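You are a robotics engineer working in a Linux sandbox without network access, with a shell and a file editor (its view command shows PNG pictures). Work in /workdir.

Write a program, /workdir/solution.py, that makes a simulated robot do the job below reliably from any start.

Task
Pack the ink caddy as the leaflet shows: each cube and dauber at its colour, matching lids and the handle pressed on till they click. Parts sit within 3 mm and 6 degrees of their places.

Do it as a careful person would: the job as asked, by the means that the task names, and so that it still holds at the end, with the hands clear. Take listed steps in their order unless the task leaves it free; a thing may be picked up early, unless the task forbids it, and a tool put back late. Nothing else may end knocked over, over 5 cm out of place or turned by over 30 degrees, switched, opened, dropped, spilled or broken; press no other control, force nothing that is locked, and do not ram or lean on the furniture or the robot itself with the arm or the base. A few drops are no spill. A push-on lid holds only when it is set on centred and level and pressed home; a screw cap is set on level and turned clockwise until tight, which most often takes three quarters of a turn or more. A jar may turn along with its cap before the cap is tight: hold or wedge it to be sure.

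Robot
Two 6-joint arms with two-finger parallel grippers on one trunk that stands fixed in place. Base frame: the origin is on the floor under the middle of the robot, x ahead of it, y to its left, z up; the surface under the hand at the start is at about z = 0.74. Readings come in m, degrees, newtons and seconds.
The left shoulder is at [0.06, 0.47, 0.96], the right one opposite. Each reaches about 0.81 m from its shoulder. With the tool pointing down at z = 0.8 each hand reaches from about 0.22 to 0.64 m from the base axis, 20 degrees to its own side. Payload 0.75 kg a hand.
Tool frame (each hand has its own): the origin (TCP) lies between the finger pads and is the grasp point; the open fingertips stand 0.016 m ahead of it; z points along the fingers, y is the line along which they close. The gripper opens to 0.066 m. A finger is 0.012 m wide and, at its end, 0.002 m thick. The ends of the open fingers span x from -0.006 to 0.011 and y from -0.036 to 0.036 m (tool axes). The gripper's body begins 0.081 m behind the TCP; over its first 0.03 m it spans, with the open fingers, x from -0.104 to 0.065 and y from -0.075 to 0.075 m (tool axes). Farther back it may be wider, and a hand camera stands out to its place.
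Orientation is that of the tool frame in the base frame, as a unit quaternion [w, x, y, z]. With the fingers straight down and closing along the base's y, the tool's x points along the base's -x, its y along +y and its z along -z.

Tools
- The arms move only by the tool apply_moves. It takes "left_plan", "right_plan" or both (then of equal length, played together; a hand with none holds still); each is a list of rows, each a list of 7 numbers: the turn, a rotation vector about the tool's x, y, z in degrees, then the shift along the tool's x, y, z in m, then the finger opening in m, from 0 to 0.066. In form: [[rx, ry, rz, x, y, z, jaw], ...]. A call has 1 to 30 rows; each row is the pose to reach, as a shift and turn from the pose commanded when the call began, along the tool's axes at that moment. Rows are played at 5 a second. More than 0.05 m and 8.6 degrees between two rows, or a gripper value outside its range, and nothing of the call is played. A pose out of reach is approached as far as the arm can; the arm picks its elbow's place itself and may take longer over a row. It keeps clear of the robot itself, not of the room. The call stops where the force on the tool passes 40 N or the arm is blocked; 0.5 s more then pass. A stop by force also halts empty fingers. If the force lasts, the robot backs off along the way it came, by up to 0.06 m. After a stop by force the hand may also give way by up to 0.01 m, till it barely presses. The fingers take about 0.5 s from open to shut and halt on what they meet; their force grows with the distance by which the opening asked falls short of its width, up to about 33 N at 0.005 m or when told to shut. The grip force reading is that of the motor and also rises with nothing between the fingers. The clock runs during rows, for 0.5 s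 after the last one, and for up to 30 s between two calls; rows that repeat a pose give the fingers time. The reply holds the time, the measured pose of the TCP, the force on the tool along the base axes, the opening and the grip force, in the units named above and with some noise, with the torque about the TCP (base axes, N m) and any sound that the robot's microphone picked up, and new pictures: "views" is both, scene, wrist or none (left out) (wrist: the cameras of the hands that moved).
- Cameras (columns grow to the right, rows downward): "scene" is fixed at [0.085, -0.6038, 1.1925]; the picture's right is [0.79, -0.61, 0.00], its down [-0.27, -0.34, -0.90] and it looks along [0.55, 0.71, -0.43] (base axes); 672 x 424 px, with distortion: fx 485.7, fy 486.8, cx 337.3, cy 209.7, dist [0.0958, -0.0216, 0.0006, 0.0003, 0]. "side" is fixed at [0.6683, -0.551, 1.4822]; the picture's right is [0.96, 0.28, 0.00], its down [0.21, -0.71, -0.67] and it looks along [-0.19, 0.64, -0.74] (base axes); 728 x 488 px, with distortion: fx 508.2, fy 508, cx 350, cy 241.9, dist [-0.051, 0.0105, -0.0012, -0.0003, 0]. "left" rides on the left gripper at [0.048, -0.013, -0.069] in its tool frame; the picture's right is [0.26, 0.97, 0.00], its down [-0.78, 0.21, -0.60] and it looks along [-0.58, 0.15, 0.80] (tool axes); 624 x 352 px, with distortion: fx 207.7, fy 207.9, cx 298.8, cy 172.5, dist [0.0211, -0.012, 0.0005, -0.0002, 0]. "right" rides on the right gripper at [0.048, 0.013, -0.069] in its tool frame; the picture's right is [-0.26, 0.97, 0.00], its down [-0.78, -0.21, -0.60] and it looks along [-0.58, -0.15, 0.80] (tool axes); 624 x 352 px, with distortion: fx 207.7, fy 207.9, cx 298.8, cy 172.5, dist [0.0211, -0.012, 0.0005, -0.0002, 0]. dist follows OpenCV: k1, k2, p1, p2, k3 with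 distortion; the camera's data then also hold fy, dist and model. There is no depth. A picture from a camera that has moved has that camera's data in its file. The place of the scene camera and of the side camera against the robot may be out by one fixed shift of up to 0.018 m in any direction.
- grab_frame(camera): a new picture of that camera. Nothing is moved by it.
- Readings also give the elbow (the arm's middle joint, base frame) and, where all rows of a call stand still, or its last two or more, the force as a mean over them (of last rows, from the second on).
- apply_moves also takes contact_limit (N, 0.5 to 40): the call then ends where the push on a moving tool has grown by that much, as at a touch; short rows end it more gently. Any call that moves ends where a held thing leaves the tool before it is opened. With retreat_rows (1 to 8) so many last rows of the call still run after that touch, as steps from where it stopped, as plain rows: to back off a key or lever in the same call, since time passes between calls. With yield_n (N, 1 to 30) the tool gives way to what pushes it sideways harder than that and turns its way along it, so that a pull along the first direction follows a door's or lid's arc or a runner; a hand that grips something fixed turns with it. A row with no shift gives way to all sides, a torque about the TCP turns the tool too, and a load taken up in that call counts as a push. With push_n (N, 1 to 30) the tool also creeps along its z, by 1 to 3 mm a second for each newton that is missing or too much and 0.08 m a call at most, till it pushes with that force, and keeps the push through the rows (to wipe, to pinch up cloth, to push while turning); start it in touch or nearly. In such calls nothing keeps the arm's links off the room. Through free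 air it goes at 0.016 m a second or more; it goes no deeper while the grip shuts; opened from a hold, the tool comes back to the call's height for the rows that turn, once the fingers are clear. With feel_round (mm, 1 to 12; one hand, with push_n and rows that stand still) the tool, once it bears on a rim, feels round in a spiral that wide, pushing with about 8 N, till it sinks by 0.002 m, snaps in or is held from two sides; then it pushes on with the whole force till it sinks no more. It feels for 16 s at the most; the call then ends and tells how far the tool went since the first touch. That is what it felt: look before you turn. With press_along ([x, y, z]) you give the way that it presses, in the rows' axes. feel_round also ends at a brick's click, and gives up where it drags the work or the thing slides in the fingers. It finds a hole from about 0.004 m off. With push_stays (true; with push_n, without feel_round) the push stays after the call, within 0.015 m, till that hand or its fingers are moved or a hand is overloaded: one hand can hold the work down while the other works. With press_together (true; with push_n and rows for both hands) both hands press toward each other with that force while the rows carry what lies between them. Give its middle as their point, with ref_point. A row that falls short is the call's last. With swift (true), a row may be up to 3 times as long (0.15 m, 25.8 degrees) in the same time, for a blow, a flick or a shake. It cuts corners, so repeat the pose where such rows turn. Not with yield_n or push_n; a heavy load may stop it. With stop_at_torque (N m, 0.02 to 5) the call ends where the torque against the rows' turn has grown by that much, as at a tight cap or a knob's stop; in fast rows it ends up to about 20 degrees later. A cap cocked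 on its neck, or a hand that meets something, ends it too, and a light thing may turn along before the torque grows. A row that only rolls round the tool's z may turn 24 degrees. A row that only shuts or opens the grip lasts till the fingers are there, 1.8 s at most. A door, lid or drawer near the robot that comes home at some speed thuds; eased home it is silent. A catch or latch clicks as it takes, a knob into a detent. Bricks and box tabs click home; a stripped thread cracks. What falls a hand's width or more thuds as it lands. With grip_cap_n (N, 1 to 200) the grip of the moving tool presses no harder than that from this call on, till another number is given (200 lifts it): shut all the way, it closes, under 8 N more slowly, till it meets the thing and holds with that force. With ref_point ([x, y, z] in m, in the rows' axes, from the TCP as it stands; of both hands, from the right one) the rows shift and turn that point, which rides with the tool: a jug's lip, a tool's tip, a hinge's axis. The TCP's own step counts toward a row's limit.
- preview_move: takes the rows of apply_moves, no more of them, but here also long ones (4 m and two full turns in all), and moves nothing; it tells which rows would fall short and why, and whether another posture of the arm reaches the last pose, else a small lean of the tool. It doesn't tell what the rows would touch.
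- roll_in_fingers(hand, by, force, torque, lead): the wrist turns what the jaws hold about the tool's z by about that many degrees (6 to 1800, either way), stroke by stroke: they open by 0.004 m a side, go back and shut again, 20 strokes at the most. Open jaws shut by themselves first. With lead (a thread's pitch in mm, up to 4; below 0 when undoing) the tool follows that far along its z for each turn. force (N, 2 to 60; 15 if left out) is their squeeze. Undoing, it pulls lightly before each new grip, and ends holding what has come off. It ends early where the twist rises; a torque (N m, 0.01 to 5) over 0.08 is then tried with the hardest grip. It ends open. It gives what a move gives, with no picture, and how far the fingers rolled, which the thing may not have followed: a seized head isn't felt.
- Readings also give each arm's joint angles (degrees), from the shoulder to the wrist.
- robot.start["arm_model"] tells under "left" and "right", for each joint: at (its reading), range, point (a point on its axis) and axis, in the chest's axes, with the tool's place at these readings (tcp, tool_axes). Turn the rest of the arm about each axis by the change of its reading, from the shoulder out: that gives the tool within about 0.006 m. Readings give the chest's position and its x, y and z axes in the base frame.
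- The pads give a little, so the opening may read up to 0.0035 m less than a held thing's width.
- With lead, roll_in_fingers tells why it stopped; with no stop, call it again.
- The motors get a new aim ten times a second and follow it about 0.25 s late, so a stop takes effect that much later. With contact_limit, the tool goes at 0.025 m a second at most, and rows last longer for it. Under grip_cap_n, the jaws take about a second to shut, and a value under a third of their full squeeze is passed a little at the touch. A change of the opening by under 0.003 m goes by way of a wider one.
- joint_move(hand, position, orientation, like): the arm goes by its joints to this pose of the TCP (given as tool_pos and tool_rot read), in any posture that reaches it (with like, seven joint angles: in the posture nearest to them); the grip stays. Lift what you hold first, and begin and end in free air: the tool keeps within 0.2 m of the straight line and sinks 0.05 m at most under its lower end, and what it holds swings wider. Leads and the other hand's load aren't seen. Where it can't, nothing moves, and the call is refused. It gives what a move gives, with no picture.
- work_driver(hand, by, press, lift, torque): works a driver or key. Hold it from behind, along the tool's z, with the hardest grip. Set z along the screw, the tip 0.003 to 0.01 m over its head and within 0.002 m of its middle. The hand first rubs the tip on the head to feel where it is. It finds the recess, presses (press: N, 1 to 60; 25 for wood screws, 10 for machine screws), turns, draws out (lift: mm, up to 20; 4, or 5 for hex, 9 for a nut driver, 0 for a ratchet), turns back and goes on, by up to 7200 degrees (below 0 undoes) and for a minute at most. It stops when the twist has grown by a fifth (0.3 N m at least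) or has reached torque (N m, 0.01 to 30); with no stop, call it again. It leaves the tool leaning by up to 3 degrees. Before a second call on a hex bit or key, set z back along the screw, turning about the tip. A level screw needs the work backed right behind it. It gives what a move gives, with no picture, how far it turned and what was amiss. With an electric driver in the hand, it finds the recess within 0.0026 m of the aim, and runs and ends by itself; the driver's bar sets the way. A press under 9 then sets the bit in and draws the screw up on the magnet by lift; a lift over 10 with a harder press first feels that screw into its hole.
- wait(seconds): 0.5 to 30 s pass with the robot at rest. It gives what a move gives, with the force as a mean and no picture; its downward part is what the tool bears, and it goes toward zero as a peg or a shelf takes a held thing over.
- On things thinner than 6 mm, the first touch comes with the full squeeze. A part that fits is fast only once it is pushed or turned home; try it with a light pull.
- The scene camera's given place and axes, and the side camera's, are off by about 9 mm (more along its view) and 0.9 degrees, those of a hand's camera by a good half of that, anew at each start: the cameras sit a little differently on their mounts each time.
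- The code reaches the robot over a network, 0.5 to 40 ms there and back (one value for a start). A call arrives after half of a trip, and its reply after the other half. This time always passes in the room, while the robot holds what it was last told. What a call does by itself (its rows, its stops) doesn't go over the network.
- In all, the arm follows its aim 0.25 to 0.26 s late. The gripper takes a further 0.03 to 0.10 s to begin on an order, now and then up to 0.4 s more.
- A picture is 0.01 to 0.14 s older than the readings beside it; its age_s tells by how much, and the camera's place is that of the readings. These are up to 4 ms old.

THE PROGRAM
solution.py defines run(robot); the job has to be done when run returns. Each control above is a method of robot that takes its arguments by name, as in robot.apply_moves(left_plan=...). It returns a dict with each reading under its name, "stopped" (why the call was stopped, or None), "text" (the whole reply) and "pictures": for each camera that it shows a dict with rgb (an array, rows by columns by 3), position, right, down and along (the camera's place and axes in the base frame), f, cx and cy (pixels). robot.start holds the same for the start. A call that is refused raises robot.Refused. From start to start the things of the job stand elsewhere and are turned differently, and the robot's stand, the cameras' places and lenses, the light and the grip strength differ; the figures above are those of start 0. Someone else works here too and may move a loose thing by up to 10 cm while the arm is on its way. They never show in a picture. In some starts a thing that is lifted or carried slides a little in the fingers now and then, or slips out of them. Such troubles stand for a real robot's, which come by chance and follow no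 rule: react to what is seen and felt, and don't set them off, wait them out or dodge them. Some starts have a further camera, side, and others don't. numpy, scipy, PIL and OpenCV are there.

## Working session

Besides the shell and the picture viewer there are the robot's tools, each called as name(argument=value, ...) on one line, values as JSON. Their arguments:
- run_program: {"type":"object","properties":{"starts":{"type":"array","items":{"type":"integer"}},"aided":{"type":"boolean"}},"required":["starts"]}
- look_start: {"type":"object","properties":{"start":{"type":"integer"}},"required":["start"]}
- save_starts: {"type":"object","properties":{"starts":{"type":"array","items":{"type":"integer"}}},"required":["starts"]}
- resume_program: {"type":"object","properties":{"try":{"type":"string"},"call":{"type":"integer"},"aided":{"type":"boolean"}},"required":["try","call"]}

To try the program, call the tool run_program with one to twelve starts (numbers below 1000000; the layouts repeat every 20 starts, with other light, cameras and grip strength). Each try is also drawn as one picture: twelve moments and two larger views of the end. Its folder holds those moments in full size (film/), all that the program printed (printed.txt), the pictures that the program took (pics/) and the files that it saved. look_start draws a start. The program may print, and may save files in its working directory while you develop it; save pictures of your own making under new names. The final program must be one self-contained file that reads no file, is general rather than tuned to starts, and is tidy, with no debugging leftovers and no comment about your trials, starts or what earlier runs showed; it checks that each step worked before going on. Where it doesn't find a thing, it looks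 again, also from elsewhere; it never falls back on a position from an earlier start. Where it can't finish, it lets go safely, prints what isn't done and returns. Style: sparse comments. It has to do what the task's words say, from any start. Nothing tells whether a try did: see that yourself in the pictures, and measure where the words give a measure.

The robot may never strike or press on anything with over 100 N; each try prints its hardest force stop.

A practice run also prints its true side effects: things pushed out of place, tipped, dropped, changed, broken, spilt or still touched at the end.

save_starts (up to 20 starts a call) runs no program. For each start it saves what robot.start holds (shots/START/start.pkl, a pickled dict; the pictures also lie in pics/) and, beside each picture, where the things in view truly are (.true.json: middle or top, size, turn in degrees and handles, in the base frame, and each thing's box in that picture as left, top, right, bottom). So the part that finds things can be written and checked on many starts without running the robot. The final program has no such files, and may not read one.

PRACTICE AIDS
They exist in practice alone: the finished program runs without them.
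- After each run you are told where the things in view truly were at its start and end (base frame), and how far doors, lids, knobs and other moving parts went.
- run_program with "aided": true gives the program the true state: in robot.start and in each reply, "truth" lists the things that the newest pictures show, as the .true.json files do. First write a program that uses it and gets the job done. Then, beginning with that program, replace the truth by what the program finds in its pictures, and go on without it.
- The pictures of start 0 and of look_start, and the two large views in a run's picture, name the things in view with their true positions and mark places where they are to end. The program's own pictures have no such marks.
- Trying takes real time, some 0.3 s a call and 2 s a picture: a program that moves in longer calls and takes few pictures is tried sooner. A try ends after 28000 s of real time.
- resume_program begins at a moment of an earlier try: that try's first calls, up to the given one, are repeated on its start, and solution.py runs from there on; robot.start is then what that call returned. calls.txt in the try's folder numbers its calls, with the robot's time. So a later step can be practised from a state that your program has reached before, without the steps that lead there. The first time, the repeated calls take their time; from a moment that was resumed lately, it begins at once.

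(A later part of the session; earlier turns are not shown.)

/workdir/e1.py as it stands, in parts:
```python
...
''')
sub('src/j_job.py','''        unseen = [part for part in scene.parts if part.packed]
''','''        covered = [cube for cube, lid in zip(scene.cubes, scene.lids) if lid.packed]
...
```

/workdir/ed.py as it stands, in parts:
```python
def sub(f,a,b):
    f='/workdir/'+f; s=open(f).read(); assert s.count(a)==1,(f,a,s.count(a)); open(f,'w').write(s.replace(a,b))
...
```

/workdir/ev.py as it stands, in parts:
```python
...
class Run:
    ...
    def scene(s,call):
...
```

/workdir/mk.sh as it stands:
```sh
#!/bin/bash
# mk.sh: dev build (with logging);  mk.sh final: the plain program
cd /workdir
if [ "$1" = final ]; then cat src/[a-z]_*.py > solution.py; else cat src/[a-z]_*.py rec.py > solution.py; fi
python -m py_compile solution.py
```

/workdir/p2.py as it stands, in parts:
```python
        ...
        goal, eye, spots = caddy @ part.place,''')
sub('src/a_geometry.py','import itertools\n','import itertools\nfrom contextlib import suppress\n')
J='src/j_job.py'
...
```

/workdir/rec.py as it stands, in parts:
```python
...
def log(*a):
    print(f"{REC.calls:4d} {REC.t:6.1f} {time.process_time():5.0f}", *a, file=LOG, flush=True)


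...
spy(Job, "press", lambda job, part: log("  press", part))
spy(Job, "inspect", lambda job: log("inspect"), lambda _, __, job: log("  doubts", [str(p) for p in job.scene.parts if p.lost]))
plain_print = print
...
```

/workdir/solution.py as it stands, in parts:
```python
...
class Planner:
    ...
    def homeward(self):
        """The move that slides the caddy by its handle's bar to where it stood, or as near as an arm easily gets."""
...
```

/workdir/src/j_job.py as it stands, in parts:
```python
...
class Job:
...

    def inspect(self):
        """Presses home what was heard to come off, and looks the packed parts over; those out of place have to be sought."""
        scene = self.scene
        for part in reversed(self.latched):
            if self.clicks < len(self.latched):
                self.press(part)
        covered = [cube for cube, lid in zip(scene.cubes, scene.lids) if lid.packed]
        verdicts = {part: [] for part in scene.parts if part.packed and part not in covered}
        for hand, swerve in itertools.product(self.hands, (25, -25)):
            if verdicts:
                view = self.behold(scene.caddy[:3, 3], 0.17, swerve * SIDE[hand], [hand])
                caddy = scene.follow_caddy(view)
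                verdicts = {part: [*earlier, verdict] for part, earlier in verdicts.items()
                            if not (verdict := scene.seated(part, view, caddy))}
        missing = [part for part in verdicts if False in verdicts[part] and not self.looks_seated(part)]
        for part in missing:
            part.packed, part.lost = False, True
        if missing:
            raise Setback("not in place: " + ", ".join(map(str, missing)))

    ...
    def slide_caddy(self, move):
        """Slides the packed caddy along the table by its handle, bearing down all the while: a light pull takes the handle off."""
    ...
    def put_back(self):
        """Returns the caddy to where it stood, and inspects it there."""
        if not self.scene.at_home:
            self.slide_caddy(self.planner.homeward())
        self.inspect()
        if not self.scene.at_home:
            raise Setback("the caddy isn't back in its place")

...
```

```bash
cd /workdir; for s in $(seq 124 135); do echo "== $s"; awk '/put_back/{p=1} p' runs/040_start$s/log.txt | cut -c1-150 | grep -vE "settled|work miss|gripped"; done; cat endm.py endv.py
```

```text
== 124
 502  934.5    42 put_back
 513  959.3    42 inspect
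 515  961.2    42     fit follow_caddy 0.87 105 [-5.4 -0.4  0.3][-0.1 -0.1  0.8]
 515  961.2    43     not seated green dauber None
 515  961.2    43     not seated blue dauber None
 515  961.2    43     not seated purple dauber None
 517  965.3    43   doubts []
 517  965.3    43   HOME [-12.2  -3.6   0. ][0. 0. 1.] 7
 518  970.5    43   SETBACK The caddy is packed.
 518  970.5    43 end
== 125
 521  923.5    44 put_back
 534  945.8    45 inspect
 536  950.2    45     not seated red lid None
 536  950.2    45     not seated orange lid None
 536  950.2    45     not seated yellow lid None
 536  950.2    45     not seated red dauber None
 536  950.2    45     not seated orange dauber None
 536  950.2    45     not seated yellow dauber None
 538  954.1    45     not seated red dauber None
 538  954.1    45     not seated orange dauber None
 538  954.1    45     not seated yellow dauber None
 541  965.4    45     not seated red dauber None
 541  965.4    45     not seated orange dauber None
 541  965.4    45     not seated yellow dauber None
 543  969.0    45     not seated red dauber None
 543  969.0    45     not seated orange dauber None
 543  969.0    45     not seated yellow dauber None
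 543  969.0    45   doubts []
 543  969.0    45   HOME [-3.6 10.5  0. ][0.  0.  0.3] 7
 544  974.4    45   SETBACK The caddy is packed.
 544  974.4    45 end
== 126
 483  849.1    38 put_back
 494  880.3    38 inspect
 496  882.3    38     not seated red dauber None
 496  882.3    38     not seated orange dauber None
 496  882.3    38     not seated yellow dauber None
 496  882.3    38     not seated green dauber None
 496  882.3    38     not seated blue dauber None
 496  882.3    38     not seated purple dauber None
 498  886.1    39     not seated red dauber None
 498  886.1    39     not seated orange dauber None
 498  886.1    39     not seated yellow dauber None
 501  897.5    39   doubts []
 501  897.5    39   HOME [-9.4  7.7  0. ][ 0.   0.  -0.2] 7
 502  903.6    39   SETBACK The caddy is packed.
 502  903.6    39 end
== 127
 603 1070.7    50 put_back
 614 1100.2    50 inspect
 616 1105.3    50     not seated green lid None
 616 1105.3    50     not seated blue lid None
 616 1105.3    51     not seated purple lid None
 616 1105.3    51     not seated green dauber None
 616 1105.3    51     not seated blue dauber None
 616 1105.3    51     not seated purple dauber None
 618 1109.4    51     not seated green lid None
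 618 1109.4    51     not seated blue lid None
 618 1109.4    51     not seated purple lid None
 618 1109.4    51     not seated green dauber None
 618 1109.4    51     not seated blue dauber None
 618 1109.4    51     not seated purple dauber None
 621 1120.8    51     not seated green lid None
 621 1120.8    51     not seated blue lid None
 621 1120.8    51     not seated purple lid None
 621 1120.8    51     seatfit blue dauber 0.37 [-0.1 -0.3  0.2][ 0.4 -0.3 -0. ]
 621 1120.8    51     not seated blue dauber False
 621 1120.8    51     seatfit purple dauber 0.40 [0.3 0.1 0.1][0.  0.1 0. ]
 621 1120.8    51     not seated purple dauber False
 623 1124.9    52     not seated green lid None
 623 1124.9    52     not seated blue lid None
 623 1124.9    52     not seated purple lid None
 623 1124.9    52     not seated blue dauber None
 623 1124.9    52     not seated purple dauber None
 626 1135.9    52     not seated blue dauber None
 628 1139.1    52     not seated blue dauber None
 630 1144.2    52     not seated blue dauber None
 632 1150.9    52     seatfit blue dauber 0.80 [-0.   0.2  0.1][-1.  -0.1 -0. ]
 634 1156.0    52     not seated purple dauber None
 636 1159.2    53     not seated purple dauber None
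 638 1164.1    53     not seated purple dauber None
 640 1170.6    53     not seated purple dauber None
 640 1170.6    53   doubts []
 640 1170.6    53   HOME [-7.4 13.4  0. ][0.  0.  0.5] 7
 641 1176.1    53   SETBACK The caddy is packed.
 641 1176.1    53 end
== 128
 563 1089.7    47 put_back
 577 1121.1    47 inspect
 579 1123.6    47     not seated red lid None
 579 1123.6    47     not seated green dauber None
 579 1123.6    47     not seated blue dauber None
 579 1123.6    47     not seated purple dauber None
 579 1123.6    47     seatfit handle 0.79 [-0.  -1.4 -1.5][-0.9  0.2 -0.1]
 581 1127.7    47     not seated red lid None
 581 1127.7    47     not seated green dauber None
 581 1127.7    47     not seated blue dauber None
 581 1127.7    47     not seated purple dauber None
 584 1139.2    48   doubts []
 584 1139.2    48   HOME [-10.6  -3.8   0. ][ 0.   0.  -0.2] 7
 585 1145.7    48   SETBACK The caddy is packed.
 585 1145.7    48 end
== 129
 512  932.9    40 put_back
 525  956.4    41 inspect
 527  961.0    41     not seated red lid None
 527  961.0    41     not seated orange lid None
 527  961.0    41     not seated yellow lid None
 527  961.0    41     not seated red dauber None
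 527  961.0    41     not seated orange dauber None
 527  961.0    41     not seated yellow dauber None
 529  965.0    41     not seated red dauber None
 529  965.0    41     not seated orange dauber None
 529  965.0    41     not seated yellow dauber None
 532  976.6    42     not seated red dauber None
 532  976.6    42     not seated orange dauber None
 532  976.6    42     not seated yellow dauber None
 534  980.2    42     not seated red dauber None
 534  980.2    42     not seated orange dauber None
 534  980.2    42     not seated yellow dauber None
 534  980.2    42   doubts []
 534  980.2    42   HOME [ 3.4 -5.5  0. ][0.  0.  0.9] 7
 535  985.9    42   SETBACK The caddy is packed.
 535  985.9    42 end
== 130
 510  926.8    44 put_back
 521  946.8    44 inspect
 523  950.1    44     not seated green lid None
 523  950.1    44     not seated blue lid None
 523  950.1    44     not seated purple lid None
 523  950.1    44     not seated red dauber None
 523  950.1    44     not seated green dauber None
 523  950.1    44     not seated blue dauber None
 523  950.1    44     not seated purple dauber None
 525  954.0    45     not seated green dauber None
 525  954.0    45     not seated blue dauber None
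 525  954.0    45     not seated purple dauber None
 528  965.3    45     not seated green dauber None
 528  965.3    45     not seated blue dauber None
 528  965.3    45     not seated purple dauber None
 530  969.0    45     not seated green dauber None
 530  969.0    45     not seated blue dauber None
 530  969.0    45     not seated purple dauber None
 530  969.0    45   doubts []
 530  969.0    45   HOME [ 1.  -7.9  0. ][ 0.   0.  -0.2] 7
 531  974.1    45   SETBACK The caddy is packed.
 531  974.1    45 end
== 131
 567 1022.6    50 put_back
 580 1049.2    50 inspect
 582 1052.1    50     not seated green lid None
 582 1052.1    50     not seated blue lid None
 582 1052.1    50     not seated purple lid None
 582 1052.1    50     not seated green dauber None
 582 1052.1    50     not seated blue dauber None
 582 1052.1    50     not seated purple dauber None
 584 1056.2    51     not seated green lid None
 584 1056.2    51     not seated blue lid None
 584 1056.2    51     not seated purple lid None
 584 1056.2    51     not seated green dauber None
 584 1056.2    51     not seated blue dauber None
 584 1056.2    51     not seated purple dauber None
 587 1067.6    51     fit follow_caddy 0.67 69 [0.7 0.5 0.7][-0.4 -0.4 -0.2]
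 587 1067.6    51   doubts []
 587 1067.6    51   HOME [-10.6  -1.7   0. ][0.  0.  1.4] 7
 588 1074.3    51   SETBACK The caddy is packed.
 588 1074.3    51 end
== 132
 515  923.9    43 put_back
 517  926.9    43     fit follow_caddy 0.86 33 [ 0.  -0.1  0.6][-0.1  0.2 -0.2]
 525  944.4    43 inspect
 527  949.8    43     not seated red lid None
 527  949.8    43     not seated orange lid None
 527  949.8    43     not seated yellow lid None
 527  949.8    43     not seated red dauber None
 527  949.8    43     not seated orange dauber None
 527  949.8    43     not seated yellow dauber None
 529  953.8    44     not seated red lid None
 529  953.8    44     not seated orange lid None
 529  953.8    44     not seated yellow lid None
 529  953.8    44     not seated red dauber None
 529  953.8    44     not seated orange dauber None
 529  953.8    44     not seated yellow dauber None
 532  965.2    44     not seated red lid None
 532  965.2    44     not seated orange lid None
 532  965.2    44     not seated yellow lid None
 532  965.2    44     not seated red dauber None
 532  965.2    44     not seated orange dauber None
 532  965.2    44     not seated yellow dauber None
 534  969.0    44     not seated red dauber None
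 534  969.0    44     not seated orange dauber None
 534  969.0    44     not seated yellow dauber None
 534  969.0    44   doubts []
 534  969.0    44   HOME [-6.8  2.8  0. ][0.  0.  0.9] 7
 535  974.9    44   SETBACK The caddy is packed.
 535  974.9    44 end
== 133
 535  941.0    43 put_back
 546  961.3    43 inspect
 548  966.0    43     not seated red lid None
 548  966.0    43     not seated orange lid None
 548  966.0    43     not seated yellow lid None
 548  966.0    43     not seated red dauber None
 548  966.0    43     not seated orange dauber None
 548  966.0    43     not seated yellow dauber None
 550  970.1    44     not seated red dauber None
 550  970.1    44     not seated orange dauber None
 550  970.1    44     not seated yellow dauber None
 553  981.7    44     not seated red dauber None
 553  981.7    44     not seated orange dauber None
 553  981.7    44     not seated yellow dauber None
 555  985.3    44     not seated red dauber None
 555  985.3    44     not seated orange dauber None
 555  985.3    44     not seated yellow dauber None
 555  985.3    44   doubts []
 555  985.3    44   HOME [-6.2  7.1  0. ][0.  0.  0.8] 7
 556  991.1    44   SETBACK The caddy is packed.
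 556  991.1    44 end
== 134
 501  887.6    40 put_back
 511  907.6    40 inspect
 513  911.8    40     not seated red lid None
 513  911.8    40     not seated orange lid None
 513  911.8    40     not seated yellow lid None
 513  911.8    41     not seated red dauber None
 513  911.8    41     not seated orange dauber None
 513  911.8    41     not seated yellow dauber None
 515  915.8    41     not seated red dauber None
 515  915.8    41     not seated orange dauber None
 515  915.8    41     not seated yellow dauber None
 518  927.3    41     not seated red dauber None
 518  927.3    41     not seated orange dauber None
 518  927.3    41     not seated yellow dauber None
 520  930.9    41     not seated red dauber None
 520  930.9    41     not seated orange dauber None
 520  930.9    41     not seated yellow dauber None
 520  930.9    41   doubts []
 520  930.9    41   HOME [ 3.9 -7.9  0. ][0.  0.  0.3] 7
 521  936.5    41   SETBACK The caddy is packed.
 521  936.5    41 end
== 135
 477  858.3    37 put_back
 491  890.5    38 inspect
 493  894.8    38     not seated red lid None
 493  894.8    38     not seated orange lid None
 493  894.8    38     not seated yellow lid None
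 493  894.8    38     not seated red dauber None
 493  894.8    38     not seated orange dauber None
 493  894.8    38     not seated yellow dauber None
 495  898.9    38     not seated red lid None
 495  898.9    38     not seated orange lid None
 495  898.9    38     not seated yellow lid None
 495  898.9    38     not seated red dauber None
 495  898.9    38     not seated orange dauber None
 495  898.9    38     not seated yellow dauber None
 498  909.9    38     not seated red lid None
 498  909.9    38     not seated orange lid None
 498  909.9    38     not seated yellow lid None
 498  909.9    38     not seated red dauber None
 498  909.9    38     not seated orange dauber None
 498  909.9    38     not seated yellow dauber None
 500  913.6    39     not seated red lid None
 500  913.6    39     not seated orange lid None
 500  913.6    39     not seated yellow lid None
 500  913.6    39     not seated red dauber None
 500  913.6    39     not seated orange dauber None
 500  913.6    39     not seated yellow dauber None
 500  913.6    39   doubts []
 500  913.6    39   HOME [ 0.8 11.7  0. ][ 0.   0.  -0.5] 7
 501  918.8    39   SETBACK The caddy is packed.
 501  918.8    39 end
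# endm.py RUN x,y,yaw ... : measures lids and handle against the caddy in the last wrist pictures (true caddy pose as first guess)
from dv import *
from PIL import Image
import os
slots=dict(red=(-1,1),orange=(0,1),yellow=(1,1),green=(-1,-1),blue=(0,-1),purple=(1,-1))
for f,pose in zip(sorted(glob.glob(f'runs/{sys.argv[1]}_*'),key=lambda f:int(f.split('start')[1])),sys.argv[2:]):
    x,y,a=map(float,pose.split(',')); guess=flat(x*MM,y*MM,rad(a))
    pics=sorted(glob.glob(f+'/pics/*.png'),key=lambda p:int(os.path.basename(p).split('_')[0]))[-4:]
    sc=Scene(); sc.assign(slots); best={}
    for p in sc.parts: p.packed=True; p.lost=False
    for pic in pics:
        hand=pic.split('_')[-1][:-4]
        j=json.load(open(pic[:-4]+'.json')); j['rgb']=np.array(Image.open(pic).convert('RGB'))
        v=View(j,hand,None,.066); hide_fingers(v,inv(fit_fingers(v,hand).pose)); v.pose=frame(np.c_[j['right'],j['down'],j['along']],j['position'])
        fit=Fit(None)
        for dx,dy in sorted(itertools.product(np.arange(-32,33,8)*MM,repeat=2),key=norm):
            g=moved(guess,(dx,dy,0)); fit=max(fit,fit_pose([v],caddy_edges,g,spread(4,12),(10,8,6,5,4,3,2,2),[b.placed(g) for b in sc.cargo()]),key=lambda f:f.count)
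            if fit.share>.68: break
        if fit.share<.5: continue
        cad=sc.caddy=fit_pose([v],caddy_edges,fit.pose,spread(4,12),(3,2,2),[b.placed(fit.pose) for b in sc.cargo()]).pose; v.white=caddy_white([v],[cad])
        for p in sc.parts: p.pose=cad@p.place
        for p in sc.lids+[sc.handle]:
            goal=cad@p.place; ft=p.fit([v],goal,goal,spread(2.5,2),sc.screens(p,goal))
            col=np.mean(v.has(p.shade,v.project(apply(goal,p.skin[None][:,:3]))))
            if ft.count*col>best.get(str(p),(0,))[0]: best[str(p)]=(ft.count*col,ft.share,*apart(goal,p.like(ft.pose,goal)))
    B=np.array([best.get(str(p),(0,0,1,99)) for p in sc.lids+[sc.handle]])
    print(f.split('start')[1],'lids mm',B[:6,2]*1e3,'deg max %.1f'%B[:6,3].max(),'share min %.2f'%B[:6,1].min(),'| handle %.1f mm %.1f deg share %.2f'%(B[6,2]*1e3,B[6,3],B[6,1]))
# endv.py RUN: the last wrist picture of each start (the final inspection), enlarged
import glob,sys,os,numpy as np,cv2
from PIL import Image
ims=[]
for f in sorted(glob.glob(f'runs/{sys.argv[1]}_*'),key=lambda f:int(f.split('start')[1])):
    pics=sorted(glob.glob(f+'/pics/*.png'),key=lambda p:int(os.path.basename(p).split('_')[0]))
    im=np.array(Image.open(pics[-int(sys.argv[2]) if len(sys.argv)>2 else -1]).convert('RGB'))
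    c=cv2.resize(im[20:230,160:460],None,fx=1.6,fy=1.6,interpolation=cv2.INTER_CUBIC); cv2.putText(c,f.split('start')[1],(3,18),0,.7,(0,255,255),2); ims.append(c)
while len(ims)%4: ims.append(ims[0]*0)
Image.fromarray(np.vstack([np.hstack(ims[k:k+4]) for k in range(0,len(ims),4)])).save('v/a.png')
```

```bash
cd /workdir && python - <<'E'
from ed import *
sub('src/j_job.py','''    def inspect(self):
        """Presses home what was heard to come off, and looks the packed parts over; those out of place have to be sought."""''','''    def inspect(self, parts=None):
        """Presses home what was heard to come off, and looks these or all packed parts over; those out of place have to be sought."""''')
sub('src/j_job.py','''for part in scene.parts if part.packed and part not in covered}''','''for part in parts or scene.parts if part.packed and part not in covered}''')
sub('src/j_job.py','''        """Returns the caddy to where it stood, and inspects it there."""''','''        """Returns the caddy to where it stood, and checks that the handle has stayed on."""''')
sub('src/j_job.py','''            self.slide_caddy(self.planner.homeward())
        self.inspect()
''','''            self.slide_caddy(self.planner.homeward())
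        self.inspect([self.scene.handle])
''')
sub('rec.py','''lambda job: log("inspect"), lambda _, __, job: log(''','''lambda job, *a: log("inspect"), lambda _, __, job, *a: log(''')
E
./mk.sh final && awk 'length>130' solution.py | head; awk '{ if (length>m) m=length } END {print m}' solution.py; python -m pyflakes solution.py 2>/dev/null; diff final_v1.py solution.py; sed -n 1,22p solution.py
```

```text
SHADES.update({"pale " + name: (hue - by, hue + by + 5, 0.4 * least + 0.1, 2, 0.12, 9) for name, (hue, by, least) in HUES.items()})
    """Finds the caddy, with these boxes on it, anywhere in a view; it is turned by no more than a right angle from its last pose."""
    deck = [(u, v, 20) for u in (-88, -28, 28, 88) for v in (-72, -60, -45, 45, 60, 72)] + [(u, 0, 32) for u in (-72, -28, 28, 72)]
    """The tool's pose in the camera's frame, from the outline of the empty fingers. It is sought with their inner edges levelled out."""
    levelled.rgb = np.maximum(view.rgb, np.float32(1.6 * np.median(grey[grey <= cv2.threshold(grey, 0, 255, cv2.THRESH_OTSU)[0]])))
        fit = fit_pose([levelled], lambda eye: edges, nominal @ shift(*step), spread(0.6, 5), (16, 12, 8, 5, 3, 2, 2), prior=nominal)
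                           + [[x, y * 6.8, z, 0, y, 0] for x in (-87, 87) for y in (-1, 1) for z in (25, 40, 55)]) * [MM, MM, MM, 1, 1, 1]}
        """No part is inside another or behind the leaflet, only an upright one can be inside a holder, and most lie the right way up."""
        """Fits a guessed pose to the colours and then to the edges; a level part stays level. Gives the pose and how good it is."""
        """Whether the view, which has the caddy at this pose, shows the part in its place; None where that is hidden or glares."""
140
805a806,808
>     def holds(self, opening):
>         return -3.6 * MM < opening - self.width < 0
> 
1247c1250,1255
<         self.caddy = self.leaflet = None
---
>         self.caddy = self.home = self.leaflet = None
> 
>     @property
>     def at_home(self):
>         distance, angle = apart(self.caddy, self.home)
>         return distance < 0.04 and angle < 20
1259a1268,1274
>     def neighbours(self, part):
>         """The loose parts that may keep the gripper from a part: the two nearest, then the handle."""
>         loose = [other for other in self.parts if not (other.lost or other.packed or other is part)]
>         distances = {other: norm(apply(other.pose, other.crust) - part.middle, axis=1).min() for other in loose}
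>         near = sorted((other for other in loose if distances[other] < 0.8 * other.height + 0.06), key=distances.get)
>         return [other for other in near if other is not self.handle][:2] + [other for other in near if other is self.handle]
> 
1620a1636,1648
>     def homeward(self):
>         """The move that slides the caddy by its handle's bar to where it stood, or as near as an arm easily gets."""
>         scene, handle = self.scene, self.scene.handle
>         opening, shorts = handle.width + handle.leeway, np.arange(5, 26, 5) * MM
>         poses = np.array([scene.caddy, *(moved(scene.home, -short * X) for short in shorts)]) @ handle.place
>         costs = self.costs(handle, poses, opening)
>         costs[:, :, [grasp.overhung for grasp in handle.grasps]] = np.inf
>         total = costs[0] + costs[1:] + shorts[:, None, None, None] / 0.02
>         if not np.isfinite(total.min()):
>             raise Setback("no arm gets the caddy back")
>         k, hand, way, side = np.unravel_index(total.argmin(), total.shape)
>         return Move(list(SIDE)[hand], handle.grasps[way], opening, *poses[[0, k + 1]] @ handle.spins[side], False)
> 
1766c1794
<         scene.leaflet = seek_leaflet(views)
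---
>         scene.home, scene.leaflet = scene.caddy, seek_leaflet(views)
1804,1805c1832,1833
<     def inspect(self):
<         """Presses home what was heard to come off, and looks the packed parts over; those out of place have to be sought."""
---
>     def inspect(self, parts=None):
>         """Presses home what was heard to come off, and looks these or all packed parts over; those out of place have to be sought."""
1811c1839
<         verdicts = {part: [] for part in scene.parts if part.packed and part not in covered}
---
>         verdicts = {part: [] for part in parts or scene.parts if part.packed and part not in covered}
1852c1880
<         if not -3.6 * MM < arm.opening - grasp.width < 0:
---
>         if not grasp.holds(arm.opening):
2011a2040,2067
>     def slide_caddy(self, move):
>         """Slides the packed caddy along the table by its handle, bearing down all the while: a light pull takes the handle off."""
>         scene, arm, grasp = self.scene, self.use(move.hand), move.grasp
>         arm.jaw, arm.grasp, seat = move.opening, grasp, inv(scene.caddy) @ move.source @ grasp.tool
>         self.travel(arm, moved(scene.caddy @ seat, 0.05 * Z))
>         start, end = scene.follow_caddy(arm.look()) @ seat, move.target @ grasp.tool
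>         arm.settle(moved(start, 0.018 * Z))
>         arm.work([(start, 0 * Z)], 5 * MM)
>         try:
>             arm.grip(0)
>             if not grasp.holds(arm.opening):
>                 raise CaddyLost("the fingers don't hold the handle squarely")
>             push = 10 * unit((end - start)[:3, 3]) - 6 * Z
>             arm.work([(start, -6 * Z), (start, push), (end, push)], 6 * MM)
>         finally:
>             arm.relax(-5 * Z)
>             scene.put_caddy(arm.pose @ inv(seat))
>             arm.grip(move.opening)
>         arm.slide(moved(arm.pose, 0.045 * Z), 0.015)
> 
>     def put_back(self):
>         """Returns the caddy to where it stood, and checks that the handle has stayed on."""
>         if not self.scene.at_home:
>             self.slide_caddy(self.planner.homeward())
>         self.inspect([self.scene.handle])
>         if not self.scene.at_home:
>             raise Setback("the caddy isn't back in its place")
> 
2029,2032c2085,2086
<         loose = [other for other in scene.parts[:-1] if not (other.lost or other.packed or other is part)]
<         for other in sorted(loose, key=lambda other: norm(other.middle - part.middle))[:2]:
<             move = norm(other.middle - part.middle) < 0.09 and self.planner.plan(other, part.solids(part.pose))
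<             if move:
---
>         for other in scene.neighbours(part):
>             if move := self.planner.plan(other, part.solids(part.pose)):
2079c2133
<         """Does the leaflet's steps in their order, each followed by an inspection. Tells whether the last one found no fault."""
---
>         """Does the leaflet's steps in their order, inspecting each, and puts the caddy back. Tells whether all is in order."""
2085,2089c2139,2142
<         steps, sound = [], False
<         for step in self.scene.steps:
<             steps.append(step)
<             for _ in range(3):
<                 if not self.work_through(steps):
---
>         steps, sound = self.scene.steps, False
>         for count, check in enumerate([self.inspect] * len(steps) + [self.put_back], 1):
>             for _ in range(4):
>                 if not self.work_through(steps[:count]):
2091c2144
<                 if sound := self.attempt(self.inspect):
---
>                 if sound := self.attempt(check):
2107c2160
<     print("The caddy is packed." if sound else "Not done: " + ", ".join(undone + ["the last inspection"]))
---
>     print("The caddy is packed." if sound else "Not done: " + ", ".join(undone + ["putting the caddy back in order"]))
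"""Packs the ink caddy in the leaflet's order: cubes, lids, daubers, handle.

The caddy is drawn into reach of both arms. All poses come from fitting the edges of
simple models to the wrist pictures; the caddy also serves to calibrate the arms.
"""
import itertools
from contextlib import suppress
from copy import copy

import cv2
import numpy as np
from scipy.optimize import least_squares, linear_sum_assignment
from scipy.spatial.transform import Rotation

rad, deg, norm = np.radians, np.degrees, np.linalg.norm
MM = 0.001
X, Y, Z = np.eye(3)
CORNERS = np.array(list(itertools.product((-1, 1), repeat=3)))
TABLE = 0.74


# ---------------------------------------------------------------- geometry
```

```bash
cd /workdir && python - <<'E'
from ed import *
sub('src/a_geometry.py','''The caddy is drawn into reach of both arms. All poses come from fitting the edges of
simple models to the wrist pictures; the caddy also serves to calibrate the arms.''','''The caddy is drawn into reach of both arms, and slid back once it is packed. All poses come from
fitting the edges of simple models to the wrist pictures; the caddy also serves to calibrate the arms.''')
E
./mk.sh final && cp solution.py final_v2.py && cp -r src src_ctx15c && grep -nE "open\(|truth|pickle|/workdir|cfg" solution.py
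```

```text
(no output)
```

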